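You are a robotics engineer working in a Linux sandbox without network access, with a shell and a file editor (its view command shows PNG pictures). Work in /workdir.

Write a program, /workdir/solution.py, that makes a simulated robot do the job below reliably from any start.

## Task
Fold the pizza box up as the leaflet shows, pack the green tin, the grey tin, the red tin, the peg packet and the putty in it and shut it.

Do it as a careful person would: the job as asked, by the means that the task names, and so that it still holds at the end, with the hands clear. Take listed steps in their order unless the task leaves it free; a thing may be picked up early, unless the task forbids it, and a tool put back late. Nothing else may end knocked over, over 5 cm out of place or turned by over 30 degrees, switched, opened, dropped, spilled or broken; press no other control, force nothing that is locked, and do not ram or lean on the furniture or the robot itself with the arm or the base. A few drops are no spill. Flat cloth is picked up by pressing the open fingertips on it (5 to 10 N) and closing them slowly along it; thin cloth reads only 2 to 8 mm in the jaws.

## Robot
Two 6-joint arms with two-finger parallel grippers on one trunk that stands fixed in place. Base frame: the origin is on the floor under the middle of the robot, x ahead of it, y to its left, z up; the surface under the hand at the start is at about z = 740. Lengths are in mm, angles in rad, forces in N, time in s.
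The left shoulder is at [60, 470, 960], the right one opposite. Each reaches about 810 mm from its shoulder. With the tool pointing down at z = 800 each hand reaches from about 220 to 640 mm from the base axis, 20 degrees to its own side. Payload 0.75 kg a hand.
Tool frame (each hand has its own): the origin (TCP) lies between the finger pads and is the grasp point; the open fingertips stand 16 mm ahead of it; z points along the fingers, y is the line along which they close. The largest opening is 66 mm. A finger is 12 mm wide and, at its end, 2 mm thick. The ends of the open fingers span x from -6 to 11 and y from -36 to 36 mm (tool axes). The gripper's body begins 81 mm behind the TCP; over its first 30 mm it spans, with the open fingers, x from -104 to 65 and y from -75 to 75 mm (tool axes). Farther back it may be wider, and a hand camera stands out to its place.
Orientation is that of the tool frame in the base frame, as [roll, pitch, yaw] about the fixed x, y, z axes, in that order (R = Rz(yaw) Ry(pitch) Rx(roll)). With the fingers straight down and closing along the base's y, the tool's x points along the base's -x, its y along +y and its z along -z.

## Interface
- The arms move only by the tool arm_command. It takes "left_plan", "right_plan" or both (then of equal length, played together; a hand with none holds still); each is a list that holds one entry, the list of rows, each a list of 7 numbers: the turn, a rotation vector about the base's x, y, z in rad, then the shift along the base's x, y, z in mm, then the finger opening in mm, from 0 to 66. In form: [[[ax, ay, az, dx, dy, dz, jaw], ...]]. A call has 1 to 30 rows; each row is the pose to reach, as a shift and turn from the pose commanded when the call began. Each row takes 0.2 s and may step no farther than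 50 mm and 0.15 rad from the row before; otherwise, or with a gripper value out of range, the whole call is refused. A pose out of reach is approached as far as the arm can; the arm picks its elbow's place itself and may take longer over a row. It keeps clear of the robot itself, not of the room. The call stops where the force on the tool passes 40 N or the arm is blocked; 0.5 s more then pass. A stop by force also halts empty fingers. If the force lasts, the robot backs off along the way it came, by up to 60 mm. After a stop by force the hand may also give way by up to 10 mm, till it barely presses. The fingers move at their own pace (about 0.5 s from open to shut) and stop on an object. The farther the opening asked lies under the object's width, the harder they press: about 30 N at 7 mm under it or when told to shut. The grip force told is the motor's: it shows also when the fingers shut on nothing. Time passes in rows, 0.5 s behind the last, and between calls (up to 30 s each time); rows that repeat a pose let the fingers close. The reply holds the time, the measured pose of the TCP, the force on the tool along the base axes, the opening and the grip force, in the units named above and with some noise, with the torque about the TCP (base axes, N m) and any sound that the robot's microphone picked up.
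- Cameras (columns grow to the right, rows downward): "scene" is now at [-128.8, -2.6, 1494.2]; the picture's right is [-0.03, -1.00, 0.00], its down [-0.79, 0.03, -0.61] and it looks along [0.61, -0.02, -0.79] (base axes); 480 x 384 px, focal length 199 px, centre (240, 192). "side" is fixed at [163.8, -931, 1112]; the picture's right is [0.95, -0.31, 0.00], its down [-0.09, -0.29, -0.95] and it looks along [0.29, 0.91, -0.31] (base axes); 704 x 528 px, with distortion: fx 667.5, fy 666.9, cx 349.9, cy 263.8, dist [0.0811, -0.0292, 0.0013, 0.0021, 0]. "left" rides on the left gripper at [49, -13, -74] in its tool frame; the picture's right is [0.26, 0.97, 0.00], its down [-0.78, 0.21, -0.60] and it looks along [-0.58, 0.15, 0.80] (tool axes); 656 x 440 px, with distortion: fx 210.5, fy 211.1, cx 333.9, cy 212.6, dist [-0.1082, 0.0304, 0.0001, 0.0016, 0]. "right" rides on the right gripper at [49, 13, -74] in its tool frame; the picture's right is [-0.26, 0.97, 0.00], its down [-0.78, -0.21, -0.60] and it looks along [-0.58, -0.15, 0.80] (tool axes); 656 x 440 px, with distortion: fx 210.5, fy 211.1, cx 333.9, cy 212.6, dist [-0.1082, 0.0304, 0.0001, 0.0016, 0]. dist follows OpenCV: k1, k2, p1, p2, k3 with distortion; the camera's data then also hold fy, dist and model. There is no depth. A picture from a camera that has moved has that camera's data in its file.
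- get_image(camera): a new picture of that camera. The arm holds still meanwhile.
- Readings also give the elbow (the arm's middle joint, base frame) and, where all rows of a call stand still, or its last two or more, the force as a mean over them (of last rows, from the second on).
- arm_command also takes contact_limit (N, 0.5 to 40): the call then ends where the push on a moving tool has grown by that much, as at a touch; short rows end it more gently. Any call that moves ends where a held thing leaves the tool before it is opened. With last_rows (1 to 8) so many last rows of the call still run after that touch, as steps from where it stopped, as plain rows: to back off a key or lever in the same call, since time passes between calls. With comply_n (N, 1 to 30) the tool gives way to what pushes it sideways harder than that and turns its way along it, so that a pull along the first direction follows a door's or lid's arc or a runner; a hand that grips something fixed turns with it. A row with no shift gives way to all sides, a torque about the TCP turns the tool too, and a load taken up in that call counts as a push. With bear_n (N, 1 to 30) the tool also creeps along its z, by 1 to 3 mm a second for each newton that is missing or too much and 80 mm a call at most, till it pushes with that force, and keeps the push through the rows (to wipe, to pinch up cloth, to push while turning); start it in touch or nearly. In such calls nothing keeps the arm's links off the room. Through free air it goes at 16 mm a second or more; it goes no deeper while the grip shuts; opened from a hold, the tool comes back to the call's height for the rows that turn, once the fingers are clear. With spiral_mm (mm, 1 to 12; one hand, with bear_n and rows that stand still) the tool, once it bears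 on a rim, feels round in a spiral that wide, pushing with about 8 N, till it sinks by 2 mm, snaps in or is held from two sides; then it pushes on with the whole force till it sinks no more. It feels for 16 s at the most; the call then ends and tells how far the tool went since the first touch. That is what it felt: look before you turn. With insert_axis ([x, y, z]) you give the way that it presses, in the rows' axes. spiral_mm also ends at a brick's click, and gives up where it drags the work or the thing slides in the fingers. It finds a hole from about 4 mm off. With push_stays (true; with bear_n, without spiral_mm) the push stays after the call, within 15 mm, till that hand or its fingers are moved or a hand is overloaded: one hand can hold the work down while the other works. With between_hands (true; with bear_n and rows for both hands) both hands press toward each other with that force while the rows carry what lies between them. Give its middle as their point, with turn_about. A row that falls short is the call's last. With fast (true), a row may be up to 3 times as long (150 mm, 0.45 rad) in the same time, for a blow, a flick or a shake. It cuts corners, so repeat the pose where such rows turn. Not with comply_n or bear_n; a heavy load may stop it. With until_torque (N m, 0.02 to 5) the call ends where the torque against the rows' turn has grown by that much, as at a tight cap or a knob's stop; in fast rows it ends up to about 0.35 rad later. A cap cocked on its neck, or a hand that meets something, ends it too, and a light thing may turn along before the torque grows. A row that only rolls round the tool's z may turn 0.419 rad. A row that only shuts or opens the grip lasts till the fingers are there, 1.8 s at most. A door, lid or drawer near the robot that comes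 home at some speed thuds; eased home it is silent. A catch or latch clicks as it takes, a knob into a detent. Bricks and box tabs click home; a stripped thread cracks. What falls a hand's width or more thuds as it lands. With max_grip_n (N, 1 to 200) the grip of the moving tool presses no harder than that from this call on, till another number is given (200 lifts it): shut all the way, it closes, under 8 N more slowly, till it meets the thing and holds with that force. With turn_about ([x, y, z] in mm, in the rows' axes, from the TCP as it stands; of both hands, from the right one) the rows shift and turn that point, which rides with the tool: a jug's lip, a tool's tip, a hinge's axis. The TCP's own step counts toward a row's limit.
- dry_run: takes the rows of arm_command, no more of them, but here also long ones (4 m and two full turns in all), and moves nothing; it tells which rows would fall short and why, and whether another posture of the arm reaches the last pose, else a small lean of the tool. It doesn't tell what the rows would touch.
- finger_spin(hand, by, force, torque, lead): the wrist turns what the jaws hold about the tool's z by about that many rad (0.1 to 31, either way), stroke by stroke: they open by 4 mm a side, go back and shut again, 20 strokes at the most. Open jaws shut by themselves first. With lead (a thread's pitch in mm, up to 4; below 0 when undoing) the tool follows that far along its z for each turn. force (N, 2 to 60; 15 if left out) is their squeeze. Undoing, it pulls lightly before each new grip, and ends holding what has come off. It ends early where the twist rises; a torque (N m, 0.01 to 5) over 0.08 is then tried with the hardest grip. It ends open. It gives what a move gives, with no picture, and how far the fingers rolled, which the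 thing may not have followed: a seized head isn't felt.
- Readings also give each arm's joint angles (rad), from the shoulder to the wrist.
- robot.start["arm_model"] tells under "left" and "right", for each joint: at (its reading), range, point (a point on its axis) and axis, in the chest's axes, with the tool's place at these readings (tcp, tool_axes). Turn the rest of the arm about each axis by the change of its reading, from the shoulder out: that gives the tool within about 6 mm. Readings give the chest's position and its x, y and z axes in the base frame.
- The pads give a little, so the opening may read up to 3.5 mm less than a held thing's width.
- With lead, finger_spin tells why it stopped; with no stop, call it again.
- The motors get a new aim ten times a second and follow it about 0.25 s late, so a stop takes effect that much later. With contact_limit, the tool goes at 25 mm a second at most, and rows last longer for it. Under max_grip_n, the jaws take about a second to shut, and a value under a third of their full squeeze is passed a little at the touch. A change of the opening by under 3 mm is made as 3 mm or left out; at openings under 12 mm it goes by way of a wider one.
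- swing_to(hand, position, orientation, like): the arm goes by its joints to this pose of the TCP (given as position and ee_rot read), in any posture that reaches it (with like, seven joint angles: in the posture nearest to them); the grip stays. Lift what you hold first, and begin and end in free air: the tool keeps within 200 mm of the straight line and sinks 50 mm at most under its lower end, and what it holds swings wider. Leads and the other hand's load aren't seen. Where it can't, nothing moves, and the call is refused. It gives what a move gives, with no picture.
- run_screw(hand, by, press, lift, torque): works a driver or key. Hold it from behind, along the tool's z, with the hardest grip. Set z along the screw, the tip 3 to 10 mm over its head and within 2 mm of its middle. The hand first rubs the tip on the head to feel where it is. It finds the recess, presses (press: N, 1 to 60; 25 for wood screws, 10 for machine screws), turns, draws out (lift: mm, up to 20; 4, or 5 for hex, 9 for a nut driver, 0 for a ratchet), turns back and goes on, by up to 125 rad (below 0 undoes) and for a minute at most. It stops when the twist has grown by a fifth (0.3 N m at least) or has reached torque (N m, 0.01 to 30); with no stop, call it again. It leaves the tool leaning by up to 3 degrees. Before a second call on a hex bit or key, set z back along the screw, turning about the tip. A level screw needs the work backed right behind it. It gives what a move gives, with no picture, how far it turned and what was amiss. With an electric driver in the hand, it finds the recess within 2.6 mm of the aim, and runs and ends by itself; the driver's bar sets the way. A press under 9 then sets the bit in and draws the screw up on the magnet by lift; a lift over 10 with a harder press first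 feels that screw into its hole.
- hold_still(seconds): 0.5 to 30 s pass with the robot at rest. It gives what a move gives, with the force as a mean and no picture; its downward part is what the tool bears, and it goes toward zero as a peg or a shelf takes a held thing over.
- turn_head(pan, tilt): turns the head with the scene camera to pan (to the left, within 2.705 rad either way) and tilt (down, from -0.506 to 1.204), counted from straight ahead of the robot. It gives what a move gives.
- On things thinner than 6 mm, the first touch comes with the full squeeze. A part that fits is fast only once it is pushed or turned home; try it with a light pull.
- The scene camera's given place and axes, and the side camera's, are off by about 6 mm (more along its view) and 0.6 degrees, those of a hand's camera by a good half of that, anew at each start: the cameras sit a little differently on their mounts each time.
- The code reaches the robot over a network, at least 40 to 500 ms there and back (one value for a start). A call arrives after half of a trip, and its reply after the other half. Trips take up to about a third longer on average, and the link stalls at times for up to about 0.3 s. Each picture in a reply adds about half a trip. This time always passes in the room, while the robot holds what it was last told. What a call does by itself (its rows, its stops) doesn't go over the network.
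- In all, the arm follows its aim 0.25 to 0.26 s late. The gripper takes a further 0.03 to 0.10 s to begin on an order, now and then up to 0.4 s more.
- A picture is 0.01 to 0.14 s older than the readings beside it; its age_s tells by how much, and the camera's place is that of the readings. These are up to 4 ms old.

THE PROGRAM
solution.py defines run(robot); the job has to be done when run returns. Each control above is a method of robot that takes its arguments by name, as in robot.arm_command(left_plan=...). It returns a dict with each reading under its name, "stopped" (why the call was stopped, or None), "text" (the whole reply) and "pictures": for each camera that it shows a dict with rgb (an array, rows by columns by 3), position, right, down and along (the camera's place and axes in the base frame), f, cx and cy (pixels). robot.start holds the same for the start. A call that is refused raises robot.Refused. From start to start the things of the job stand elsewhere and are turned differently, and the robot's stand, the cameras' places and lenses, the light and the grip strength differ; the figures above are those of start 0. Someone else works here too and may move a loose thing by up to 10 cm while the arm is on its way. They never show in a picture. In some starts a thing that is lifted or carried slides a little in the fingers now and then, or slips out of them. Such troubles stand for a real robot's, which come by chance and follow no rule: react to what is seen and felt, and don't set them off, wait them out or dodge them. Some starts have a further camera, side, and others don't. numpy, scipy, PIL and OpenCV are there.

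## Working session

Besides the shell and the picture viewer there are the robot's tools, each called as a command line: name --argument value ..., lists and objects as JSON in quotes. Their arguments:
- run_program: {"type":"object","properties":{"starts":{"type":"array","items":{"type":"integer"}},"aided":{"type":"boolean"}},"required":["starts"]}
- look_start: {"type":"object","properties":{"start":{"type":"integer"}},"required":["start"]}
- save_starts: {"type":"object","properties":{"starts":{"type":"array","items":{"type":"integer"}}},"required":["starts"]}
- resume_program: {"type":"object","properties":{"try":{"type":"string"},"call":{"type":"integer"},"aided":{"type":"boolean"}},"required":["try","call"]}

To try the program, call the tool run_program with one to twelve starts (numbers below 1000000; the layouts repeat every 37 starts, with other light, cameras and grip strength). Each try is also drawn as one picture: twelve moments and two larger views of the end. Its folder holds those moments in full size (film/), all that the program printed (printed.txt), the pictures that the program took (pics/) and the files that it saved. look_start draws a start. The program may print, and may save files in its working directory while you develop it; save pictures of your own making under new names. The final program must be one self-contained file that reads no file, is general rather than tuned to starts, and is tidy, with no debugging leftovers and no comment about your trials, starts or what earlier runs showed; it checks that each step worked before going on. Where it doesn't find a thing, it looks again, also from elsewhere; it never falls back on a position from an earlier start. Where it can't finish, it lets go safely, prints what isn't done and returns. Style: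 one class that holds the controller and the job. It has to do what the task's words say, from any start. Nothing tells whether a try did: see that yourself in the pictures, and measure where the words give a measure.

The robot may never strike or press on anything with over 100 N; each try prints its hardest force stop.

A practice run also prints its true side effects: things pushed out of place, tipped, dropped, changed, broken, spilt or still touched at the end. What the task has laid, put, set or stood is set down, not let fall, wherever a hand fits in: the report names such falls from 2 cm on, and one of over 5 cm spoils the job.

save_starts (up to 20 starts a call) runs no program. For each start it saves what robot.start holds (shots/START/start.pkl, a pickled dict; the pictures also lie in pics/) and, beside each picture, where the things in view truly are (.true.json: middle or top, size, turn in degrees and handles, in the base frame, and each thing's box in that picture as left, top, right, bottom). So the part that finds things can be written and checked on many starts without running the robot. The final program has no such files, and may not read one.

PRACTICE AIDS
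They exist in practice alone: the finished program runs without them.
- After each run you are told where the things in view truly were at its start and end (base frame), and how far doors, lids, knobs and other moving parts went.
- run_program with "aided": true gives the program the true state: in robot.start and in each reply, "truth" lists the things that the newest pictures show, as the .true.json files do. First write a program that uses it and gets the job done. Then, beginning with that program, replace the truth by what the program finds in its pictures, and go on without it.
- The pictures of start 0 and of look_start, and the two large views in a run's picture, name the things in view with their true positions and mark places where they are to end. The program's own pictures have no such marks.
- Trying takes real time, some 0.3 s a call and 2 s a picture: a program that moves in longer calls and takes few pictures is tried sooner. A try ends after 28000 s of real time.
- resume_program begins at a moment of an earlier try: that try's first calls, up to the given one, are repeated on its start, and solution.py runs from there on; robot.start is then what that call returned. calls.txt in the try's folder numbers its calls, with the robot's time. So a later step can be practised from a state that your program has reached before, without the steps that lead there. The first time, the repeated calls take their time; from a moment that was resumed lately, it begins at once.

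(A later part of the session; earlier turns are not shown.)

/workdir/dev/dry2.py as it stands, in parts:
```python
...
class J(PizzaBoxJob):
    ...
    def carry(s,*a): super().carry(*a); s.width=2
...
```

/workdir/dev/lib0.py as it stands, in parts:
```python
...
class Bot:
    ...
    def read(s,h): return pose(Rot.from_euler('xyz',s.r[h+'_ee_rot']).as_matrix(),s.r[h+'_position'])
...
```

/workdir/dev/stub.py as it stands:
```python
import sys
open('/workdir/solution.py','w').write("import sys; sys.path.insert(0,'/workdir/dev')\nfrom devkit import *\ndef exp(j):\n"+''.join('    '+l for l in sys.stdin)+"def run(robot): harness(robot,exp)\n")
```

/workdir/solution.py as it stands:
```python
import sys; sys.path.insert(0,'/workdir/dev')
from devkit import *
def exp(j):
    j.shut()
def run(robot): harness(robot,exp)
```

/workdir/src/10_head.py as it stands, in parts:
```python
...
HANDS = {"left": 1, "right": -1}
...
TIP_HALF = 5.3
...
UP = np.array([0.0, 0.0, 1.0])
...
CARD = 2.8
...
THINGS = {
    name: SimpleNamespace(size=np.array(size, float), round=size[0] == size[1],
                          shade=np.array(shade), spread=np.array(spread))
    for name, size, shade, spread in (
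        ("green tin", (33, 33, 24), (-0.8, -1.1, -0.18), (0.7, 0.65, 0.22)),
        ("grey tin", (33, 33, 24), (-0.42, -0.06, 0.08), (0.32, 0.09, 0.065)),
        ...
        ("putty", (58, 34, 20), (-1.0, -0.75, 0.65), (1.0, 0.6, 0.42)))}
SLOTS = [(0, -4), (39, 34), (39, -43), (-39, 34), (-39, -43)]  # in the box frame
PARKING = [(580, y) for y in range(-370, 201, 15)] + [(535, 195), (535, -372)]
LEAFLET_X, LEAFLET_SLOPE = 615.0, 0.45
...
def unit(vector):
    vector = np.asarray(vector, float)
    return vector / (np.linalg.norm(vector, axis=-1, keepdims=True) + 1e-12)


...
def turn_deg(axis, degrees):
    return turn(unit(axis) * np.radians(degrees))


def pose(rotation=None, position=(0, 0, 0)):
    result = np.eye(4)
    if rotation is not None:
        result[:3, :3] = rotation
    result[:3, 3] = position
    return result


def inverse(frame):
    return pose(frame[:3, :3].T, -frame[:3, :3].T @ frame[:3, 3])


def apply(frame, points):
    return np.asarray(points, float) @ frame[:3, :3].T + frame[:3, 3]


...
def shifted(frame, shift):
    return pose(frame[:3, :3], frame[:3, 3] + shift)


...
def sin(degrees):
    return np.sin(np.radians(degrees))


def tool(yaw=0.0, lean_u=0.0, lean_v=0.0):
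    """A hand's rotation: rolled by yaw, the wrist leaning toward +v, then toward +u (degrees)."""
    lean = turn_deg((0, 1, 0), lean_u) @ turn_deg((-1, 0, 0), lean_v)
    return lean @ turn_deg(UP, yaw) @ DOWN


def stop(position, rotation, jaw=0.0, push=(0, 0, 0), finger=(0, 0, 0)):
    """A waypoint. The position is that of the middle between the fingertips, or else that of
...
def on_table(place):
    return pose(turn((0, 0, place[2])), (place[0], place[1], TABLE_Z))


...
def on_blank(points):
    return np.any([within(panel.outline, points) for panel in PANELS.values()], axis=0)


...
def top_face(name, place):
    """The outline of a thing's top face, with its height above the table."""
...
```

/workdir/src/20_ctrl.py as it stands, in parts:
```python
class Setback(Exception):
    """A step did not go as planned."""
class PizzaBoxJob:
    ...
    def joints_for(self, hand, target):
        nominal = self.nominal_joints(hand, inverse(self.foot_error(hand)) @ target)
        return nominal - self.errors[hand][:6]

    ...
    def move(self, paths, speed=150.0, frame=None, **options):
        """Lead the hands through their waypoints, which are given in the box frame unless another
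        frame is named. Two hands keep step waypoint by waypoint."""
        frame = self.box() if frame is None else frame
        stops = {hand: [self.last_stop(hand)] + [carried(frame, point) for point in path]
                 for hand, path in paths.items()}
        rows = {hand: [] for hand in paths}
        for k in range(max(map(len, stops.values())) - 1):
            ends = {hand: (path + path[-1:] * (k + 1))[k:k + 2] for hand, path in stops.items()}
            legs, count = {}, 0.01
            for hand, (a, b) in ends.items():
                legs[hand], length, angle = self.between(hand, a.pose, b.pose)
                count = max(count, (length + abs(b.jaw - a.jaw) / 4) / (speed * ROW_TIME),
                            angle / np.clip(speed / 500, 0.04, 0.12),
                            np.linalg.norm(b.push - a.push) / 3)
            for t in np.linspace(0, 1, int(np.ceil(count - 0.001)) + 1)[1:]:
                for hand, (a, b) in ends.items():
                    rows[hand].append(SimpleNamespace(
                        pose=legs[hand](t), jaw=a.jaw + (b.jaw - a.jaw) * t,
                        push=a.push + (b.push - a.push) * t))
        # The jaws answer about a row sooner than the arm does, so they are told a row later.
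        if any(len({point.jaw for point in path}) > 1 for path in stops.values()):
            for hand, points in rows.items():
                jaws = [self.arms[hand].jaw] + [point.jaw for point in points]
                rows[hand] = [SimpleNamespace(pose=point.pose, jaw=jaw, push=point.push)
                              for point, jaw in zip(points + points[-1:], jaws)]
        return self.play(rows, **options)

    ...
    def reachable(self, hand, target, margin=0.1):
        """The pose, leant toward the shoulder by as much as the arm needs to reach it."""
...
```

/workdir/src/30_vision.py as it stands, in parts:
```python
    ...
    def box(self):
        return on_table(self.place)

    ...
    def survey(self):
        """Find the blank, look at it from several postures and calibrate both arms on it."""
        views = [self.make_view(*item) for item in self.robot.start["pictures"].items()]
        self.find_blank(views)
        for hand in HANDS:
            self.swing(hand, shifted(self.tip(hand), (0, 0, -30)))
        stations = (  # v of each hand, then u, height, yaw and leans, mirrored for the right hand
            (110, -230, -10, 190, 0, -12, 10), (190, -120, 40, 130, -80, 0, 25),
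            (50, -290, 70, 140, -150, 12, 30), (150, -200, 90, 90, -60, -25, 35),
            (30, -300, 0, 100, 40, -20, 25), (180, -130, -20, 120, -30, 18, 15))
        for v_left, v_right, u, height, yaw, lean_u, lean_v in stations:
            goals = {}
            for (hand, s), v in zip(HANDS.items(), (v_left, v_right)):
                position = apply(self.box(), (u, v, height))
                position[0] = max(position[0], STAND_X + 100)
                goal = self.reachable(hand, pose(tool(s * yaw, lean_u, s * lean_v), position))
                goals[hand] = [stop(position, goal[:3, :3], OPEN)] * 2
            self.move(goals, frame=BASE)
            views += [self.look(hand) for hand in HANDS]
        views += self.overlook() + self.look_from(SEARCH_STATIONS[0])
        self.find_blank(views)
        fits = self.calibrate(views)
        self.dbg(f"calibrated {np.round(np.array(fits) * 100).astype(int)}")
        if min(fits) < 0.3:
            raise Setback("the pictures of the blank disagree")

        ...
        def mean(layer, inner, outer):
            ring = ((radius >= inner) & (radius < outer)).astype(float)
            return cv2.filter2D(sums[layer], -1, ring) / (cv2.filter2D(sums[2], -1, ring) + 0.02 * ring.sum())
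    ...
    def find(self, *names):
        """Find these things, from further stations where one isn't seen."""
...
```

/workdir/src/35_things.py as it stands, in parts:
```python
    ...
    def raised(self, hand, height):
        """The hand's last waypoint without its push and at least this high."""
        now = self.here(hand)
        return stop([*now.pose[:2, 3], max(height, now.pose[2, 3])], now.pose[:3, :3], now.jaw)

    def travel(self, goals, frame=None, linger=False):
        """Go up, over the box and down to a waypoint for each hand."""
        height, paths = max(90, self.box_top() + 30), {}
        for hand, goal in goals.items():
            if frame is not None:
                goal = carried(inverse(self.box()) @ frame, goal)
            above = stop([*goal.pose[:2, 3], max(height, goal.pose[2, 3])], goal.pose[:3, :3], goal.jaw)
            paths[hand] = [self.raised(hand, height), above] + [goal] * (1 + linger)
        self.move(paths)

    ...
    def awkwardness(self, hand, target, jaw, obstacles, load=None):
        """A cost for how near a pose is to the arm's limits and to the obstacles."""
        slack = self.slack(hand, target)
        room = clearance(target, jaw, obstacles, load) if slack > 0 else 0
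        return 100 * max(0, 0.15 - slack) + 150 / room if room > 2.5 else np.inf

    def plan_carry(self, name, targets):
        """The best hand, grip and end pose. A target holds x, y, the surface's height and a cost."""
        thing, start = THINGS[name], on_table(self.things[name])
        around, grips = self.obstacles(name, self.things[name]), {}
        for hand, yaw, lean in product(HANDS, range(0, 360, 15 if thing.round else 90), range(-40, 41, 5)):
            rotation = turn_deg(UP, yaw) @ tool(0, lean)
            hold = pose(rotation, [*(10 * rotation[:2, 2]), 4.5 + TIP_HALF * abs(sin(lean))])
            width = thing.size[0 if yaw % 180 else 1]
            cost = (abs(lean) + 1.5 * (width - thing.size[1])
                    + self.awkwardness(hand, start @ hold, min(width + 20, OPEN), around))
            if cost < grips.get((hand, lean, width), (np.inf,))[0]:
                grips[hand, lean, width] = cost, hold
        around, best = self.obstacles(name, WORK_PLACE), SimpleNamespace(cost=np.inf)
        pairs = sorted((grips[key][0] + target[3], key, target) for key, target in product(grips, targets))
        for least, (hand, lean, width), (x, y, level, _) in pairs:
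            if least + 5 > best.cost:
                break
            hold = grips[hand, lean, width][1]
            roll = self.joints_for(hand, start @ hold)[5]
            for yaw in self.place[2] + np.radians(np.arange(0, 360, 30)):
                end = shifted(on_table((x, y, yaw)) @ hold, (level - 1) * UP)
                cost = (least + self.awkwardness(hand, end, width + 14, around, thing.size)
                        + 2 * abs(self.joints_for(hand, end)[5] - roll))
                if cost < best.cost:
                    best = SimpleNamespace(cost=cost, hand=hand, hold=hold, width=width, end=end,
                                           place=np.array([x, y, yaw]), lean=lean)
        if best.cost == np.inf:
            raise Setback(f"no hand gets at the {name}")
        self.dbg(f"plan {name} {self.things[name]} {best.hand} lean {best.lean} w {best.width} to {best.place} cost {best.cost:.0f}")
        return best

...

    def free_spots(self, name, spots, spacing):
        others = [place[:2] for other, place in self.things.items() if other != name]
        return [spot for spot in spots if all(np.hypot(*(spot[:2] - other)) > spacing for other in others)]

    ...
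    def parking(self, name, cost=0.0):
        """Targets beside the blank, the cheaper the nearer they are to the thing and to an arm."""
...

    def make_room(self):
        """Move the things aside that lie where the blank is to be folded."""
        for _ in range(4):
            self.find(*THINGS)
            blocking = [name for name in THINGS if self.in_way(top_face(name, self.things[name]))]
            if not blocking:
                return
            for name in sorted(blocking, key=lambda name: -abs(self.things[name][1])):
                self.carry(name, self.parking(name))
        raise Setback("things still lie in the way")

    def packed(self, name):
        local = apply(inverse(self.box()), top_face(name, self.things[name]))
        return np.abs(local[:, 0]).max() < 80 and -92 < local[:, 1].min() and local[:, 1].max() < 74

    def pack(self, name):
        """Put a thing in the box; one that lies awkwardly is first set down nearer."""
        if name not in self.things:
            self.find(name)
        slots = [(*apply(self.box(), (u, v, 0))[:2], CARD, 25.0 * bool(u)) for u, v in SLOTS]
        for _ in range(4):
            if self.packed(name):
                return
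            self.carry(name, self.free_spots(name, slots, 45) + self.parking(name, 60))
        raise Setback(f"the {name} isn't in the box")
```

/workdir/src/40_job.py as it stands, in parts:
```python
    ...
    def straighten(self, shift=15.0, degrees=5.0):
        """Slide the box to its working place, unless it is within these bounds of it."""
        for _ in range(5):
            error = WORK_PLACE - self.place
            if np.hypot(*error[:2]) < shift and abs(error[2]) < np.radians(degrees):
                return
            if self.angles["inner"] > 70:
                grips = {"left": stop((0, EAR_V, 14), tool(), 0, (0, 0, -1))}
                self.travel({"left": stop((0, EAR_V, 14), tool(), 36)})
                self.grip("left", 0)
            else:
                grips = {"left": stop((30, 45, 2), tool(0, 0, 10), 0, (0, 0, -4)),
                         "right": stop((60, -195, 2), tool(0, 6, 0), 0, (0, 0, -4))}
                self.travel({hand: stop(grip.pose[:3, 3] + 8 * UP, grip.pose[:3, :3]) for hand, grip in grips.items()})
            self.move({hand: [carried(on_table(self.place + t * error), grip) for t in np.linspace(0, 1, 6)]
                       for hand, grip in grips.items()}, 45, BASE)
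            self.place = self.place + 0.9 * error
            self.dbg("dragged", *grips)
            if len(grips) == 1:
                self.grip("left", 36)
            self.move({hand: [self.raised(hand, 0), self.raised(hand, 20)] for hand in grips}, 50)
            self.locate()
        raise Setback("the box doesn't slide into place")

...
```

```bash
cd /workdir && (V=p python3 dev/dry2.py "range(0,10)" > tmp/d1.txt & V=p python3 dev/dry2.py "range(10,20)" > tmp/d2.txt; wait); cat tmp/d1.txt tmp/d2.txt | grep -v plan; cat tmp/d1.txt tmp/d2.txt | grep plan | sed 's/.*lean -\?\([0-9]*\) w \([0-9]*\).*/\1/' | sort -n | uniq -c | tr '\n' ' '; cat tmp/d1.txt tmp/d2.txt | grep "w 5"
```

```text
layout 0 calls 239 time 679 pics 66 cpu 7
   finding the blank left slack -0.07 [ 0.8  0.4  1.9  0.9  0.2 -0.9] [ 72. 126.  92.]
   packing the peg packet right leaflet 0.98 finger [ 206. -379.    6.]
layout 1 calls 245 time 694 pics 68 cpu 8
   finding the blank left slack -0.12 [ 0.8  0.3  2.1  0.8  0.1 -0.2] [48. 94. 95.]
SETBACK 2 packing the peg packet no hand gets at the peg packet
layout 2 calls 233 time 672 pics 64 cpu 8
   finding the blank left slack -0.03 [ 0.8  0.4  1.9  0.8  0.2 -0.5] [ 60. 110.  93.]
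   packing the putty right leaflet -0.05 finger [ 198. -169.    6.]
layout 3 calls 256 time 717 pics 70 cpu 8
   finding the blank right slack -0.14 [ 0.8 -0.   2.5  0.9  0.1  0.3] [  56. -268.   99.]
   packing the red tin left slack -0.11 [ 1.   0.9  0.5 -0.1  1.4 -2.6] [ 46. -34. 182.]
SETBACK 4 packing the peg packet the peg packet isn't in the box
layout 4 calls 261 time 719 pics 72 cpu 8
   finding the blank left slack -0.13 [ 0.8  0.3  2.1  0.8  0.1 -0.2] [48. 94. 95.]
   finding the blank right slack -0.03 [ 0.6 -0.1  2.6  1.2  0.2 -0.2] [  34. -284.   99.]
layout 5 calls 248 time 705 pics 68 cpu 7
   finding the blank left slack -0.14 [ 0.9  0.4  2.   1.   0.1 -0.9] [ 72. 126.  92.]
   packing the peg packet left slack -0.06 [ 0.7  0.9  0.6 -0.2  1.4 -2.5] [188. 122. 182.]
layout 6 calls 261 time 729 pics 72 cpu 9
   finding the blank left slack -0.11 [ 0.8  0.4  2.   0.7  0.1 -0.4] [ 60. 110.  93.]
SETBACK 7 laying the blank out no hand gets at the green tin
SETBACK 7 packing the red tin a pose is out of reach
SETBACK 7 packing the peg packet no hand gets at the peg packet
layout 7 calls 221 time 630 pics 56 cpu 8
   finding the blank left slack -0.15 [ 0.9  0.4  1.9  0.9  0.1 -1.1] [ 84. 142.  91.]
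   laying the blank out right leaflet 0.46 rail [ 198. -198.    4.]
   packing the red tin left slack -0.41 [ 0.5  1.1  0.2 -0.1  1.8 -2.6] [190. 182. 182.]
   packing the putty right leaflet 3.59 rail [ 185. -236.    5.]
layout 8 calls 256 time 715 pics 70 cpu 8
   finding the blank left slack -0.14 [ 0.9  0.3  2.1  0.8  0.1 -0.5] [ 60. 110.  93.]
   packing the putty right slack -0.12 [ 0.4  0.9  0.5  0.2  1.8 -1.8] [ 165. -193.  182.]
layout 9 calls 253 time 704 pics 70 cpu 7
   finding the blank right slack -0.07 [ 0.7  0.2  2.2  1.   0.2 -0.3] [  36. -260.   96.]
   finding the blank left slack -0.12 [0.8 0.1 2.3 0.8 0.1 0.1] [24. 62. 97.]
layout 10 calls 241 time 693 pics 66 cpu 7
   packing the green tin left slack -0.18 [ 0.5  1.   0.4 -0.1  1.4 -2.7] [260. 226. 182.]
   packing the grey tin left slack -0.08 [ 0.7  0.9  0.5  0.1  1.1 -0.1] [201.  59. 182.]
SETBACK 11 packing the green tin a pose is out of reach
layout 11 calls 239 time 683 pics 66 cpu 8
   finding the blank right slack -0.18 [ 0.9  0.2  2.3  1.1  0.1 -0.5] [  61. -243.   95.]
   finding the blank left slack -0.06 [0.7 0.2 2.3 0.7 0.2 0.5] [12. 46. 99.]
   packing the green tin right slack -0.41 [ 0.5  1.1  0.2  0.   1.9 -2.4] [ 185. -193.  182.]
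   packing the putty left slack -0.04 [ 1.   0.9  0.6 -0.2  1.3 -2.6] [ 42. -45. 155.]
layout 12 calls 249 time 708 pics 68 cpu 7
layout 13 calls 258 time 732 pics 70 cpu 8
   finding the blank left slack -0.16 [ 0.9  0.2  2.2  0.8  0.1 -0.2] [48. 94. 95.]
   packing the green tin left slack -0.04 [ 0.5  0.9  0.6 -0.1  1.4 -2.7] [229. 218. 182.]
SETBACK 14 packing the putty the putty isn't in the box
layout 14 calls 261 time 727 pics 72 cpu 8
   finding the blank right slack -0.12 [0.9 0.3 2.1 0.4 0.1 0.1] [  48. -247.   95.]
layout 15 calls 246 time 706 pics 68 cpu 8
SETBACK 16 laying the blank out a pose is out of reach
SETBACK 16 the far side a pose is out of reach
SETBACK 16 the near side a pose is out of reach
SETBACK 16 the far front ear a pose is out of reach
SETBACK 16 the near front ear a pose is out of reach
SETBACK 16 the front wall a pose is out of reach
SETBACK 16 the far back ear a pose is out of reach
SETBACK 16 the near back ear a pose is out of reach
SETBACK 16 the back wall a pose is out of reach
SETBACK 16 the far wing a pose is out of reach
SETBACK 16 the near wing a pose is out of reach
SETBACK 16 the flap a pose is out of reach
SETBACK 16 shutting the lid a pose is out of reach
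layout 16 calls 79 time 172 pics 42 cpu 4
   finding the blank left slack -0.07 [ 0.9  0.6  1.7  0.6  0.2 -0.9] [ 90. 150.  90.]
   laying the blank out left slack -0.41 [1.1 1.2 0.2 0.1 1.5 1.1] [30. 45. 90.]
   the far side left slack -0.41 [1.1 1.2 0.2 0.1 1.5 1.1] [30. 45. 90.]
   the near side left slack -0.41 [1.1 1.2 0.2 0.1 1.5 1.1] [30. 45. 90.]
   the far front ear left slack -0.41 [1.1 1.2 0.2 0.1 1.5 1.1] [30. 45. 90.]
   the near front ear left slack -0.41 [1.1 1.2 0.2 0.1 1.5 1.1] [30. 45. 90.]
   the front wall left slack -0.41 [1.1 1.2 0.2 0.1 1.5 1.1] [30. 45. 90.]
   the far back ear left slack -0.41 [1.1 1.2 0.2 0.1 1.5 1.1] [30. 45. 90.]
   the near back ear left slack -0.41 [1.1 1.2 0.2 0.1 1.5 1.1] [30. 45. 90.]
   the back wall left slack -0.41 [1.1 1.2 0.2 0.1 1.5 1.1] [30. 45. 90.]
   the far wing left slack -0.41 [1.1 1.2 0.2 0.1 1.5 1.1] [30. 45. 90.]
   the near wing left slack -0.41 [1.1 1.2 0.2 0.1 1.5 1.1] [30. 45. 90.]
   the flap left slack -0.41 [1.1 1.2 0.2 0.1 1.5 1.1] [30. 45. 90.]
   shutting the lid left slack -0.41 [1.1 1.2 0.2 0.1 1.5 1.1] [30. 45. 90.]
SETBACK 17 laying the blank out no hand gets at the peg packet
SETBACK 17 packing the green tin a pose is out of reach
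SETBACK 17 packing the grey tin a pose is out of reach
SETBACK 17 packing the peg packet no hand gets at the peg packet
layout 17 calls 199 time 590 pics 50 cpu 5
   finding the blank left slack -0.03 [ 0.8  0.4  1.9  0.7  0.2 -0.4] [ 60. 110.  93.]
   packing the green tin left slack -0.41 [ 0.7  1.1  0.2 -0.1  1.5 -3. ] [182.  73. 182.]
   packing the grey tin right slack -0.21 [ 0.6  1.   0.4 -0.1  1.7 -2.3] [ 168. -148.  182.]
   packing the putty right leaflet 4.95 mount [ 183. -310.    5.]
SETBACK 18 packing the green tin a pose is out of reach
layout 18 calls 242 time 693 pics 66 cpu 7
   finding the blank left slack -0.17 [0.9 0.1 2.4 0.6 0.1 0.4] [24. 62. 97.]
   packing the green tin left slack -0.24 [0.6 1.  0.4 0.1 1.4 2.8] [187.  89. 182.]
   packing the red tin left slack -0.06 [0.9 0.9 0.6 0.  1.6 2.7] [  5.  -1. 182.]
   packing the peg packet left slack -0.04 [ 1.   0.9  0.6 -0.2  1.3 -2.6] [ 42. -45. 155.]
layout 19 calls 264 time 742 pics 72 cpu 9
   finding the blank left slack -0.07 [0.8 0.3 2.1 0.7 0.2 0.1] [36. 78. 96.]
   packing the red tin left slack -0.15 [ 1.   1.   0.5 -0.2  1.4 -2.5] [ 47. -39. 182.]
   packing the putty right slack -0.17 [0.4 0.9 0.5 0.1 1.7 2. ] [ 185. -192.  182.]
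   packing the putty right leaflet 1.85 rail [ 185. -192.    5.]
     33 0      11 5      17 10      25 15      28 20      22 25      17 30       8 35       2 40     plan putty [564.  -38.    1.7] right lean 35 w 58.0 to [ 580.  -175.     1.4] cost 130
    plan peg packet [603.  234.    1.7] left lean 20 w 53.0 to [434. -55.   1.] cost 102
    plan peg packet [537.  -22.    2.1] right lean 25 w 53.0 to [ 535.  -372.     1.3] cost 85
    plan putty [ 579.  -140.    -1.3] right lean -15 w 58.0 to [ 535. -372.    0.] cost 147
    plan peg packet [554.  -25.   -0.2] right lean 35 w 53.0 to [ 535.  -372.     5.6] cost 109
    plan putty [535. -39.   3.] right lean -30 w 58.0 to [ 580.  -205.     1.6] cost 104
```

```bash
cd /workdir && python3 - <<'E'
def sub(p,*pairs):
    s=open(p).read()
    for a,b in pairs:
        assert a in s,a
        s=s.replace(a,b)
    open(p,'w').write(s)
open('/workdir/dev/ed.py','w').write('''def sub(p,*pairs):
    import glob; p=glob.glob('/workdir/src/'+p+'*')[0] if '/' not in p else p
    s=open(p).read()
    for a,b in pairs:
        if isinstance(a,tuple): i=s.index(a[0]); k=s.index(a[1],i) if a[1] else len(s); s=s[:i]+b+s[k:]; continue
        assert a in s,a
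        s=s.replace(a,b)
    open(p,'w').write(s)
''')
sub('src/35_things.py',
('''            paths[hand] = [self.raised(hand, height), above] + [goal] * (1 + linger)
''','''            paths[hand] = [self.eased(hand, self.raised(hand, height)), self.eased(hand, above)]
            paths[hand] += [goal] * (1 + linger)
'''),
('''    def travel(''','''    def eased(self, hand, waypoint):
        """The waypoint, leant as far as the arm needs to reach it."""
        leant = inverse(self.box()) @ self.reachable(hand, self.box() @ waypoint.pose, 0)
        return stop(leant[:3, 3], leant[:3, :3], waypoint.jaw, waypoint.push)

    def travel('''),
('''        for hand, yaw, lean in product(HANDS, range(0, 360, 15 if thing.round else 90), range(-40, 41, 5)):
            rotation = turn_deg(UP, yaw) @ tool(0, lean)
            hold = pose(rotation, [*(10 * rotation[:2, 2]), 4.5 + TIP_HALF * abs(sin(lean))])
''','''        turns = product(range(0, 360, 15), [0]) if thing.round else product(range(0, 360, 90), (-10, 0, 10))
        for hand, (yaw, tilt), lean in product(HANDS, turns, range(-40, 41, 5)):
            position = (-10 * sin(lean), 0, 4.5 + TIP_HALF * abs(sin(lean)) + 0.3 * abs(tilt))
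            hold = pose(turn_deg(UP, yaw)) @ pose(turn_deg((1, 0, 0), tilt) @ tool(0, lean), position)
'''),
('cost = (abs(lean) + 1.5 * (width - thing.size[1])','cost = (abs(lean) + 1.5 * abs(tilt) + 2.5 * (width - thing.size[1])'),
('grips.get((hand, lean, width)','grips.get((hand, width, lean, tilt)'),
('grips[hand, lean, width] = cost, hold','grips[hand, width, lean, tilt] = cost, hold'),
('for least, (hand, lean, width), (x','for least, key, (x'),
('hold = grips[hand, lean, width][1]','hand, width, hold = *key[:2], grips[key][1]'),('lean=lean','lean=key[2:]'),
('if least + 5 > best.cost','if least + 12 > best.cost'),
('''        slots = [(*apply(self.box(), (u, v, 0))[:2], CARD, 25.0 * bool(u)) for u, v in SLOTS]
''','''        homes, inset = (TIN_HOMES, 0) if THINGS[name].round else (BLOCK_HOMES, 18)
        slots = [(*apply(self.box(), (*spot, 0))[:2], CARD, 0.8 * np.linalg.norm(homes - spot, axis=1).min())
                 for spot in product(range(inset - 54, 55 - inset, 18), range(inset - 64, 45 - inset, 18))]
'''),
('self.parking(name, 60)','self.parking(name, 70)'))
sub('src/10_head.py',('SLOTS = [(0, -4), (39, 34), (39, -43), (-39, 34), (-39, -43)]  # in the box frame','TIN_HOMES = np.array([(-50, 40), (0, 40), (50, 40)])  # in the box frame\nBLOCK_HOMES = np.array([(-36, -36), (36, -36)])'))
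sub('src/30_vision.py',('(150, -200, 90, 90, -60, -25, 35)','(150, -200, 90, 90, -60, -12, 35)'),('(30, -300, 0, 100, 40, -20, 25)','(30, -300, 20, 100, 40, -18, 8)'))
sub('src/40_job.py',('''stop((30, 45, 2), tool(0, 0, 10), 0, (0, 0, -4))''','''self.eased("left", stop((0, 60, 2), tool(0, 0, 10), 0, (0, 0, -4)))'''),
('''stop((60, -195, 2), tool(0, 6, 0), 0, (0, 0, -4))''','''self.eased("right", stop((60, -195, 2), tool(0, 6, 0), 0, (0, 0, -4)))'''))
E
(V=p python3 dev/dry2.py "range(0,10)" > tmp/d1.txt & V=p python3 dev/dry2.py "range(10,20)" > tmp/d2.txt; wait); cat tmp/d1.txt tmp/d2.txt | grep -v plan | sed 's/calls.*cpu/cpu/' | tr '\n' ';'; echo; cat tmp/d1.txt tmp/d2.txt | grep plan | sed 's/.*lean (-\?\([0-9]*\), -\?\([0-9]*\).*/\1,\2/' | sort -n | uniq -c | tr '\n' ' '; cat tmp/d1.txt tmp/d2.txt | grep "w 5"
```

```text
layout 0 cpu 8;   packing the peg packet right leaflet 3.70 finger [ 204. -377.    8.];layout 1 cpu 8;SETBACK 2 packing the putty the putty isn't in the box;layout 2 cpu 8;   packing the putty right leaflet -0.05 finger [ 198. -169.    6.];layout 3 cpu 8;layout 4 cpu 8;layout 5 cpu 8;layout 6 cpu 9;   packing the putty right leaflet 3.61 rail [ 185. -191.    5.];SETBACK 7 laying the blank out no hand gets at the green tin;layout 7 cpu 7;   packing the putty right leaflet 3.59 rail [ 185. -176.    5.];layout 8 cpu 7;layout 9 cpu 7;layout 10 cpu 7;layout 11 cpu 9;   packing the peg packet left leaflet 1.22 finger [208. 245.   8.];layout 12 cpu 8;   packing the peg packet right leaflet 3.19 rail [ 185. -177.    5.];layout 13 cpu 8;SETBACK 14 laying the blank out things still lie in the way;layout 14 cpu 9;   packing the red tin right leaflet 2.37 mount [ 186. -224.    5.];layout 15 cpu 8;layout 16 cpu 8;layout 17 cpu 7;   laying the blank out right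 leaflet 1.38 finger [233. -15.  10.];   packing the putty right leaflet 4.95 mount [ 183. -310.    5.];layout 18 cpu 7;layout 19 cpu 8;   packing the peg packet right leaflet 2.97 rail [ 185. -193.    4.];
     33 0,0      13 0,10       1 ROW TOO LONG finding the blank left_plan 0.15085355692397423 22.08755454653928      21 5,0       2 5,10      14 10,0       2 10,10      20 15,0       1 15,10      15 20,0       1 20,10      10 25,0       1 25,10      14 30,0       3 30,10       6 35,0       1 35,10       7 40,0 
```

```bash
cd /workdir && cat tmp/d1.txt tmp/d2.txt | grep -B8 "SETBACK" | cut -c1-120
```

```text
    plan green tin [535.  195.    0.6] left lean (0, 0) w 33.0 to [395.  32.   1.] cost 17
    plan grey tin [579.  99.   0.] left lean (-25, 0) w 33.0 to [449.   14.    0.5] cost 63
    plan red tin [635.  72.   0.] left lean (40, 0) w 33.0 to [377.  -22.    0.5] cost 136
    plan peg packet [601.  -87.    2.9] right lean (-25, 10) w 36.0 to [431.  -58.    2.6] cost 85
    plan putty [ 592.  -183.     1.1] right lean (15, 0) w 34.0 to [ 535.  -372.     1.6] cost 124
    plan putty [ 535.  -372.     1.6] right lean (0, 0) w 34.0 to [ 535.  -372.     1.6] cost 83
    plan putty [ 535.  -372.     1.6] right lean (0, 0) w 34.0 to [ 535.  -372.     1.6] cost 83
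    plan putty [ 535.  -372.     1.6] right lean (0, 0) w 34.0 to [ 535.  -372.     1.6] cost 83
SETBACK 2 packing the putty the putty isn't in the box
--
    plan grey tin [580.  140.    0.4] left lean (15, 0) w 33.0 to [449.   14.    0.5] cost 56
    plan red tin [535.  195.    0.9] left lean (0, 0) w 33.0 to [341.  14.   0.] cost 29
    plan peg packet [ 535.  -372.     1.4] right lean (-5, 0) w 36.0 to [431.  -40.    1.6] cost 39
    plan putty [ 580.  -205.     1.4] right lean (10, 0) w 34.0 to [359.  -40.    1.6] cost 75
layout 6 calls 264 time 739 pics 72 cpu 9
   packing the putty right leaflet 3.61 rail [ 185. -191.    5.]
    plan grey tin [440. 195.  -0.] left lean (-25, 0) w 33.0 to [580.   95.    1.3] cost 71
    plan putty [ 557.  -185.     0.7] right lean (-5, -10) w 34.0 to [ 580.  -190.     1.3] cost 47
SETBACK 7 laying the blank out no hand gets at the green tin
--
    plan peg packet [ 580.  -190.     1.7] right lean (0, 10) w 36.0 to [359.  -58.    4.7] cost 64
    plan putty [ 535.  -372.     5.3] right lean (0, 0) w 34.0 to [431.  -58.    4.7] cost 39
layout 13 calls 257 time 724 pics 70 cpu 8
    plan red tin [ 511. -119.    0.] right lean (0, 0) w 33.0 to [ 580.  -235.    -0.3] cost 28
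    plan peg packet [537.  -22.    2.1] left lean (40, 0) w 36.0 to [580.   20.    2.3] cost 104
    plan peg packet [580.   20.    2.3] left lean (40, 0) w 36.0 to [580.   20.    2.3] cost 112
    plan peg packet [580.   20.    2.3] left lean (40, 0) w 36.0 to [580.   20.    2.3] cost 112
    plan peg packet [580.   20.    2.3] left lean (40, 0) w 36.0 to [580.   20.    2.3] cost 112
SETBACK 14 laying the blank out things still lie in the way
```

```bash
cd /workdir && PYTHONPATH=dev python3 - <<'E'
from ed import sub
sub('35',
(('        pairs = sorted(','        if best.cost == np.inf'),'''        pairs = sorted((grips[key][0] + target[4], key, target) for key, target in product(grips, targets))
        for least, key, (*place, level, _) in pairs:
            if least + 12 > best.cost:
                break
            hand, width, (_, hold, roll) = *key[:2], grips[key]
            end = shifted(on_table(place) @ hold, (level - 1) * UP)
            cost = least + self.awkwardness(hand, end, width + 14, around, thing.size)
            if cost < best.cost:
                cost += 2 * abs(self.joints_for(hand, end)[5] - roll)
            if cost < best.cost:
                best = SimpleNamespace(cost=cost, hand=hand, hold=hold, width=width, end=end,
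                                       place=np.array(place), lean=key[2:])
'''),
('= cost, hold\n','= cost, hold, self.joints_for(hand, start @ hold)[5]\n'),
("A target holds x, y, the surface's height and a cost.","A target holds x, y, turn, height and a cost."),
(('    def free_spots','    def make_room'),'''    def vacant(self, name, spot):
        return all(np.hypot(*(place[:2] - spot)) > (THINGS[name].size[0] + THINGS[other].size[0]) / 2 + 12
                   for other, place in self.things.items() if other != name)

    def in_way(self, name, place, margin=8.0):
        """Whether the blank or a finger will need the room that the thing takes at this place."""
        outline = top_face(name, place)
        points = outline + margin * unit(outline - outline.mean(0))
        local = [apply(inverse(on_table(stage)), points) for stage in np.linspace(self.place, WORK_PLACE, 9)[1:]]
        u, v, _ = local[-1].T
        fingers = (np.abs(u) < 176) & (np.abs(v + 31) < 27) | (np.abs(u) < 40) & (v > 0) & (v < 330)
        return fingers.any() or on_blank(np.array(local)).any()

    def in_box(self, name, place, margin=0.0):
        """Whether the thing at this place lies in the box, clear of where wings and flap go."""
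        u, v, _ = apply(inverse(self.box()), top_face(name, place)).T
        return max(np.abs(u).max(), np.abs(v + 6).max()) < 79 - margin

    def remoteness(self, spot):
        """By how much a spot lies beyond the reach of an upright hand."""
        return max(0, min(np.hypot(*(arm.shoulder[:2] - spot)) for arm in self.arms.values()) - 585)

    def parking(self, name, cost=0.0):
        """Targets beside the blank, the cheaper the nearer they are to the thing and to an arm."""
        yaws = np.arange(0, 360, 30) if THINGS[name].round else np.r_[60:121:20, 240:301:20]
        return [(*spot, yaw, 0.0, cost + 0.4 * self.remoteness(spot) + 0.05 * np.hypot(*(self.things[name][:2] - spot)))
                for spot in PARKING if self.vacant(name, spot)
                for yaw in np.radians(yaws) if not self.in_way(name, (*spot, yaw), 14)]

    def slots(self, name):
        """Targets in the box: the tins belong in a row at the front, the packets behind them."""
        homes, targets = TIN_HOMES if THINGS[name].round else BLOCK_HOMES, []
        for u, v in product(range(-54, 55, 18), range(-64, 45, 18)):
            spot, cost = apply(self.box(), (u, v, 0))[:2], np.linalg.norm(homes - (u, v), axis=1).min()
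            if self.vacant(name, spot):
                targets += [(*spot, yaw, CARD, cost) for yaw in self.place[2] + np.radians(np.arange(0, 360, 30))
                            if self.in_box(name, (*spot, yaw), 6)]
        return targets

'''),
('self.in_way(top_face(name, self.things[name]))','self.in_way(name, self.things[name])'),
(('    def packed',''),'''    def pack(self, name):
        """Put a thing in the box; one that lies far off may first be set down nearer."""
        if name not in self.things:
            self.find(name)
        for detour in (60, 120, 300, 300):
            place = self.things[name]
            if self.in_box(name, place):
                return
            self.carry(name, self.slots(name) + self.parking(name, detour - 0.5 * self.remoteness(place[:2])))
        raise Setback(f"the {name} isn't in the box")

'''))
sub('20',('0.04, 0.12)','0.04, 0.11)'))
sub('10',('[(580, y) for y in range(-370, 201, 15)] + [(535, 195), (535, -372)]','[(578, y) for y in range(-370, 201, 15)] + [(525, 190), (530, -372)]'))
E
(V=p python3 dev/dry2.py "range(0,10)" > tmp/d1.txt & V=p python3 dev/dry2.py "range(10,20)" > tmp/d2.txt; wait); cat tmp/d1.txt tmp/d2.txt | grep -v -E " plan |leaflet" | sed 's/calls.*pics/pics/' | tr '\n' ';'; echo; cat tmp/d1.txt tmp/d2.txt | grep " plan " | sed 's/.*lean (-\?\([0-9]*\), -\?\([0-9]*\).*/\1,\2/' | sort -n | uniq -c | tr -s '\n ' ' '; cat tmp/d1.txt tmp/d2.txt | grep "w 5"
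```

```text
layout 0 pics 68 cpu 9;layout 1 pics 70 cpu 9;layout 2 pics 66 cpu 8;layout 3 pics 68 cpu 9;layout 4 pics 66 cpu 8;layout 5 pics 68 cpu 9;layout 6 pics 72 cpu 9;layout 7 pics 70 cpu 9;layout 8 pics 68 cpu 9;layout 9 pics 70 cpu 10;layout 10 pics 68 cpu 9;layout 11 pics 70 cpu 10;layout 12 pics 68 cpu 8;layout 13 pics 70 cpu 9;layout 14 pics 68 cpu 8;layout 15 pics 66 cpu 8;layout 16 pics 70 cpu 9;layout 17 pics 64 cpu 7;layout 18 pics 68 cpu 9;layout 19 pics 70 cpu 9;
 27 0,0 17 0,10 31 5,0 3 5,10 19 10,0 2 10,10 13 15,0 1 15,10 17 20,0 10 25,0 2 25,10 10 30,0 4 30,10 5 35,0 2 40,0 1 40,10     plan peg packet [537.  -22.    2.1] right lean (25, 0) w 53.0 to [ 530. -372.    1.] cost 102
```

```bash
cd /workdir && python3 dev/stub.py <<'E'
job(j,cheat=True)
E
```

```text
(no output)
```

run_program --starts '[1,7,12,16]' --aided true

```text
start 1: the program ran to its end; ended at 206 s after 108 calls; force stops 0; side effects: none; picture: runs/051_start1/film.png
truly, at the start (base frame, mm): pizza box middle [308.0, 9.0, 741.0], turned 180.0 degrees; green tin middle [674.0, 145.0, 752.0], turned -70.0 degrees; pizza box inside top [308.0, 7.0, 743.0], turned 180.0 degrees; grey tin middle [573.0, 90.0, 752.0], turned 92.0 degrees; red tin middle [562.0, -20.0, 752.0], turned -136.0 degrees; peg packet middle [550.0, -162.0, 749.0], turned 4.0 degrees; putty middle [532.0, -234.0, 750.0], turned -14.0 degrees; pizza box left front ear middle [426.0, 132.0, 741.0], turned to -0.0 degrees (shut 90.0, open 0.0); pizza box wall top middle [308.0, 162.0, 741.0], turned to -0.0 degrees (shut 90.0, open 0.0); pizza box front wall middle [308.0, 132.0, 741.0], turned to -0.0 degrees (shut 90.0, open 0.0); pizza box inner wall middle [308.0,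 192.0, 741.0], turned to -0.0 degrees (shut 90.0, open 0.0); pizza box left lid wing middle [416.0, -236.0, 741.0], turned to 0.0 degrees (shut 90.0, open 0.0); pizza box left side middle [426.0, 9.0, 741.0], turned to 0.0 degrees (shut 90.0, open 0.0); small gun middle [395.0, 346.0, 747.0], turned -90.0 degrees; small gun middle [345.0, 346.0, 747.0], turned -90.0 degrees; pizza box lid middle [308.0, -232.0, 741.0], turned to 0.0 degrees (shut 90.0, open 0.0)
truly, at the end (base frame, mm): pizza box middle [308.0, 9.0, 741.0], turned 180.0 degrees; green tin middle [674.0, 145.0, 752.0], turned -70.0 degrees; pizza box inside top [308.0, 7.0, 743.0], turned 180.0 degrees; grey tin middle [573.0, 90.0, 752.0], turned 92.0 degrees; red tin middle [562.0, -20.0, 752.0], turned -136.0 degrees; peg packet middle [550.0, -162.0, 749.0], turned 4.0 degrees; putty middle [532.0, -234.0, 750.0], turned -14.0 degrees; pizza box left front ear middle [426.0, 132.0, 741.0], turned to -0.0 degrees (shut 90.0, open 0.0); pizza box left lid wing middle [416.0, -236.0, 741.0], turned to 0.0 degrees (shut 90.0, open 0.0); pizza box left back ear middle [426.0, -113.0, 741.0], turned to 0.0 degrees (shut 90.0, open 0.0); anchor locker middle [507.0, 320.0, 747.0], turned -90.0 degrees; pizza box left side middle [426.0, 9.0, 741.0], turned to 0.0 degrees (shut 90.0, open 0.0); pizza box leaflet middle [725.0, -131.0, 873.0], turned -89.0 degrees; small gun middle [445.0, 346.0, 747.0], turned -90.0 degrees; pizza box wall top middle [308.0, 162.0, 741.0], turned to -0.0 degrees (shut 90.0, open 0.0); pizza box lid middle [308.0, -232.0, 741.0], turned to 0.0 degrees (shut 90.0, open 0.0)
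truly, parts that move: pizza box left front ear turns from 90 (shut) to 0 (open) degrees: -0 at the start, -0 to -0 on the way, -0 at the end; pizza box wall top turns from 90 (shut) to 0 (open) degrees: -0 at the start, -0 to -0 on the way, -0 at the end; pizza box front wall turns from 90 (shut) to 0 (open) degrees: -0 at the start, -0 to -0 on the way, -0 at the end; pizza box inner wall turns from 90 (shut) to 0 (open) degrees: -0 at the start, -0 to -0 on the way, -0 at the end; pizza box left lid wing turns from 90 (shut) to 0 (open) degrees: 0 at the start, 0 to 0 on the way, 0 at the end; pizza box left side turns from 90 (shut) to 0 (open) degrees: 0 at the start, 0 to 0 on the way, 0 at the end; pizza box lid turns from 90 (shut) to 0 (open) degrees: 0 at the start, 0 to 0 on the way, 0 at the end; pizza box right lid wing turns from 90 (shut) to 0 (open) degrees: 0 at the start, 0 to 0 on the way, 0 at the end

start 7: the program ran to its end; ended at 272 s after 128 calls; force stops 0; side effects: none; picture: runs/051_start7/film.png
truly, at the start (base frame, mm): pizza box middle [335.0, -114.0, 741.0], turned -164.0 degrees; green tin middle [472.0, 126.0, 752.0], turned 83.0 degrees; pizza box inside top [335.0, -115.0, 743.0], turned -164.0 degrees; grey tin middle [440.0, 195.0, 752.0], turned -41.0 degrees; red tin middle [584.0, 170.0, 752.0], turned -30.0 degrees; peg packet middle [549.0, 28.0, 749.0], turned 167.0 degrees; putty middle [557.0, -185.0, 750.0], turned 41.0 degrees; small gun middle [395.0, 346.0, 747.0], turned -90.0 degrees; pizza box inner wall middle [285.0, 62.0, 741.0], turned to -0.0 degrees (shut 90.0, open 0.0); small gun middle [345.0, 346.0, 747.0], turned -90.0 degrees; pizza box left front ear middle [415.0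, 36.0, 741.0], turned to -0.0 degrees (shut 90.0, open 0.0); small gun middle [445.0, 346.0, 747.0], turned -90.0 degrees; pizza box wall top middle [293.0, 34.0, 741.0], turned to -0.0 degrees (shut 90.0, open 0.0); anchor locker middle [507.0, 320.0, 747.0], turned -90.0 degrees; pizza box front wall middle [301.0, 5.0, 741.0], turned to -0.0 degrees (shut 90.0, open 0.0); pizza box right side middle [221.0, -146.0, 741.0], turned to 0.0 degrees (shut 90.0, open 0.0)
truly, at the end (base frame, mm): pizza box middle [335.0, -114.0, 741.0], turned -164.0 degrees; green tin middle [473.0, 208.0, 752.0], turned 78.0 degrees; pizza box inside top [335.0, -115.0, 743.0], turned -164.0 degrees; grey tin middle [523.0, 189.0, 752.0], turned -132.0 degrees; red tin middle [584.0, 170.0, 752.0], turned -30.0 degrees; peg packet middle [549.0, 28.0, 749.0], turned 167.0 degrees; putty middle [557.0, -185.0, 750.0], turned 41.0 degrees; pizza box left back ear middle [482.0, -200.0, 741.0], turned to 0.0 degrees (shut 90.0, open 0.0); pizza box left lid wing middle [505.0, -320.0, 741.0], turned to 0.0 degrees (shut 90.0, open 0.0); pizza box back wall middle [368.0, -232.0, 741.0], turned to -0.0 degrees (shut 90.0, open 0.0); pizza box left front ear middle [415.0, 36.0, 741.0], turned to -0.0 degrees (shut 90.0, open 0.0); pizza box lid middle [400.0, -346.0, 741.0], turned to 0.0 degrees (shut 90.0, open 0.0); pizza box leaflet middle [706.0, -123.0, 873.0], turned -89.0 degrees; pizza box left side middle [448.0, -82.0, 741.0], turned to 0.0 degrees (shut 90.0, open 0.0); anchor locker middle [507.0, 320.0, 747.0], turned -90.0 degrees; small gun middle [445.0, 346.0, 747.0], turned -90.0 degrees
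truly, parts that move: pizza box inner wall turns from 90 (shut) to 0 (open) degrees: -0 at the start, -0 to -0 on the way, -0 at the end; pizza box left front ear turns from 90 (shut) to 0 (open) degrees: -0 at the start, -0 to -0 on the way, -0 at the end; pizza box wall top turns from 90 (shut) to 0 (open) degrees: -0 at the start, -0 to -0 on the way, -0 at the end; pizza box front wall turns from 90 (shut) to 0 (open) degrees: -0 at the start, -0 to -0 on the way, -0 at the end; pizza box right side turns from 90 (shut) to 0 (open) degrees: 0 at the start, 0 to 0 on the way, 0 at the end; pizza box lid turns from 90 (shut) to 0 (open) degrees: 0 at the start, 0 to 0 on the way, 0 at the end; pizza box right lid wing turns from 90 (shut) to 0 (open) degrees: 0 at the start, 0 to 0 on the way, 0 at the end; pizza box back wall turns from 90 (shut) to 0 (open) degrees: -0 at the start, -0 to -0 on the way, -0 at the end

start 12: the program ran to its end; ended at 290 s after 128 calls; force stops 0; side effects: none; picture: runs/051_start12/film.png
truly, at the start (base frame, mm): pizza box middle [299.0, -45.0, 741.0], turned 148.0 degrees; green tin middle [675.0, 161.0, 752.0], turned 135.0 degrees; pizza box inside top [298.0, -47.0, 743.0], turned 148.0 degrees; grey tin middle [534.0, 82.0, 752.0], turned 89.0 degrees; red tin middle [569.0, 171.0, 752.0], turned 141.0 degrees; peg packet middle [525.0, -112.0, 749.0], turned -51.0 degrees; putty middle [499.0, -227.0, 750.0], turned -77.0 degrees; pizza box left side middle [399.0, -108.0, 741.0], turned to -0.0 degrees (shut 90.0, open 0.0); pizza box left back ear middle [335.0, -212.0, 741.0], turned to 0.0 degrees (shut 90.0, open 0.0); pizza box back wall middle [234.0, -150.0, 741.0], turned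 to -0.0 degrees (shut 90.0, open 0.0); pizza box left front ear middle [464.0, -3.0, 741.0], turned to -0.0 degrees (shut 90.0, open 0.0); pizza box left lid wing middle [262.0, -310.0, 741.0], turned to 0.0 degrees (shut 90.0, open 0.0); pizza box right front ear middle [263.0, 121.0, 741.0], turned to -0.0 degrees (shut 90.0, open 0.0); pizza box inner wall middle [395.0, 110.0, 741.0], turned to -0.0 degrees (shut 90.0, open 0.0); pizza box lid middle [172.0, -250.0, 741.0], turned to 0.0 degrees (shut 90.0, open 0.0); pizza box wall top middle [380.0, 85.0, 741.0], turned to -0.0 degrees (shut 90.0, open 0.0)
truly, at the end (base frame, mm): pizza box middle [299.0, -45.0, 741.0], turned 148.0 degrees; green tin middle [675.0, 161.0, 752.0], turned 135.0 degrees; pizza box inside top [298.0, -47.0, 743.0], turned 148.0 degrees; grey tin middle [534.0, 82.0, 752.0], turned 89.0 degrees; red tin middle [569.0, 171.0, 752.0], turned 141.0 degrees; peg packet middle [573.0, -193.0, 749.0], turned -79.0 degrees; putty middle [525.0, -375.0, 750.0], turned 59.0 degrees; pizza box inner wall middle [395.0, 110.0, 741.0], turned to -0.0 degrees (shut 90.0, open 0.0); pizza box leaflet middle [701.0, -179.0, 873.0], turned -88.0 degrees; pizza box wall top middle [380.0, 85.0, 741.0], turned to -0.0 degrees (shut 90.0, open 0.0); pizza box left back ear middle [335.0, -212.0, 741.0], turned to 0.0 degrees (shut 90.0, open 0.0); pizza box left side middle [399.0, -108.0, 741.0], turned to -0.0 degrees (shut 90.0, open 0.0); pizza box front wall middle [364.0, 60.0, 741.0], turned to -0.0 degrees (shut 90.0, open 0.0); anchor locker middle [507.0, 320.0, 747.0], turned -90.0 degrees; pizza box left front ear middle [464.0, -3.0, 741.0], turned to -0.0 degrees (shut 90.0, open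 0.0); small gun middle [445.0, 346.0, 747.0], turned -90.0 degrees
truly, parts that move: pizza box left side turns from 90 (shut) to 0 (open) degrees: -0 at the start, -0 to -0 on the way, -0 at the end; pizza box left back ear turns from 90 (shut) to 0 (open) degrees: 0 at the start, 0 to 0 on the way, 0 at the end; pizza box back wall turns from 90 (shut) to 0 (open) degrees: -0 at the start, -0 to -0 on the way, -0 at the end; pizza box left front ear turns from 90 (shut) to 0 (open) degrees: -0 at the start, -0 to -0 on the way, -0 at the end; pizza box left lid wing turns from 90 (shut) to 0 (open) degrees: 0 at the start, 0 to 0 on the way, 0 at the end; pizza box right front ear turns from 90 (shut) to 0 (open) degrees: -0 at the start, -0 to -0 on the way, -0 at the end; pizza box inner wall turns from 90 (shut) to 0 (open) degrees: -0 at the start, -0 to -0 on the way, -0 at the end; pizza box lid turns from 90 (shut) to 0 (open) degrees: 0 at the start, 0 to 0 on the way, 0 at the end

start 16: the program ran to its end; ended at 79 s after 58 calls; force stops 0; side effects: none; picture: runs/051_start16/film.png
truly, at the start (base frame, mm): pizza box middle [343.0, -145.0, 741.0], turned -174.0 degrees; green tin middle [596.0, 126.0, 752.0], turned -126.0 degrees; pizza box inside top [343.0, -146.0, 743.0], turned -174.0 degrees; grey tin middle [570.0, -59.0, 752.0], turned -84.0 degrees; red tin middle [450.0, 110.0, 752.0], turned -9.0 degrees; peg packet middle [562.0, -138.0, 749.0], turned -131.0 degrees; putty middle [554.0, 9.0, 750.0], turned -139.0 degrees; pizza box back wall middle [355.0, -267.0, 741.0], turned to -0.0 degrees (shut 90.0, open 0.0); pizza box left side middle [461.0, -133.0, 741.0], turned to 0.0 degrees (shut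 90.0, open 0.0); pizza box left back ear middle [473.0, -255.0, 741.0], turned to 0.0 degrees (shut 90.0, open 0.0); pizza box right side middle [225.0, -156.0, 741.0], turned to 0.0 degrees (shut 90.0, open 0.0); pizza box right back ear middle [238.0, -278.0, 741.0], turned to 0.0 degrees (shut 90.0, open 0.0); pizza box front wall middle [331.0, -22.0, 741.0], turned to -0.0 degrees (shut 90.0, open 0.0); pizza box lid middle [367.0, -385.0, 741.0], turned to 0.0 degrees (shut 90.0, open 0.0); pizza box left front ear middle [448.0, -11.0, 741.0], turned to -0.0 degrees (shut 90.0, open 0.0); pizza box wall top middle [328.0, 8.0, 741.0], turned to -0.0 degrees (shut 90.0, open 0.0)
truly, at the end (base frame, mm): pizza box middle [343.0, -145.0, 741.0], turned -174.0 degrees; green tin middle [596.0, 126.0, 752.0], turned -126.0 degrees; pizza box inside top [343.0, -146.0, 743.0], turned -174.0 degrees; grey tin middle [570.0, -59.0, 752.0], turned -84.0 degrees; red tin middle [450.0, 110.0, 752.0], turned -9.0 degrees; peg packet middle [562.0, -138.0, 749.0], turned -131.0 degrees; putty middle [554.0, 9.0, 750.0], turned -139.0 degrees; pizza box back wall middle [355.0, -267.0, 741.0], turned to -0.0 degrees (shut 90.0, open 0.0); pizza box right back ear middle [238.0, -278.0, 741.0], turned to 0.0 degrees (shut 90.0, open 0.0); pizza box inner wall middle [325.0, 37.0, 741.0], turned to -0.0 degrees (shut 90.0, open 0.0); pizza box right side middle [225.0, -156.0, 741.0], turned to 0.0 degrees (shut 90.0, open 0.0); pizza box wall top middle [328.0, 8.0, 741.0], turned to -0.0 degrees (shut 90.0, open 0.0); pizza box lid middle [367.0, -385.0, 741.0], turned to 0.0 degrees (shut 90.0, open 0.0); pizza box right lid wing middle [260.0, -399.0, 741.0], turned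 to 0.0 degrees (shut 90.0, open 0.0); pizza box front wall middle [331.0, -22.0, 741.0], turned to -0.0 degrees (shut 90.0, open 0.0); small gun middle [395.0, 296.0, 747.0], turned -90.0 degrees
truly, parts that move: pizza box back wall turns from 90 (shut) to 0 (open) degrees: -0 at the start, -0 to -0 on the way, -0 at the end; pizza box left side turns from 90 (shut) to 0 (open) degrees: 0 at the start, 0 to 0 on the way, 0 at the end; pizza box left back ear turns from 90 (shut) to 0 (open) degrees: 0 at the start, 0 to 0 on the way, 0 at the end; pizza box right side turns from 90 (shut) to 0 (open) degrees: 0 at the start, 0 to 0 on the way, 0 at the end; pizza box right back ear turns from 90 (shut) to 0 (open) degrees: 0 at the start, 0 to 0 on the way, 0 at the end; pizza box front wall turns from 90 (shut) to 0 (open) degrees: -0 at the start, -0 to -0 on the way, -0 at the end; pizza box lid turns from 90 (shut) to 0 (open) degrees: 0 at the start, 0 to 0 on the way, 0 at the end; pizza box left front ear turns from 90 (shut) to 0 (open) degrees: -0 at the start, -0 to -0 on the way, -0 at the end
```

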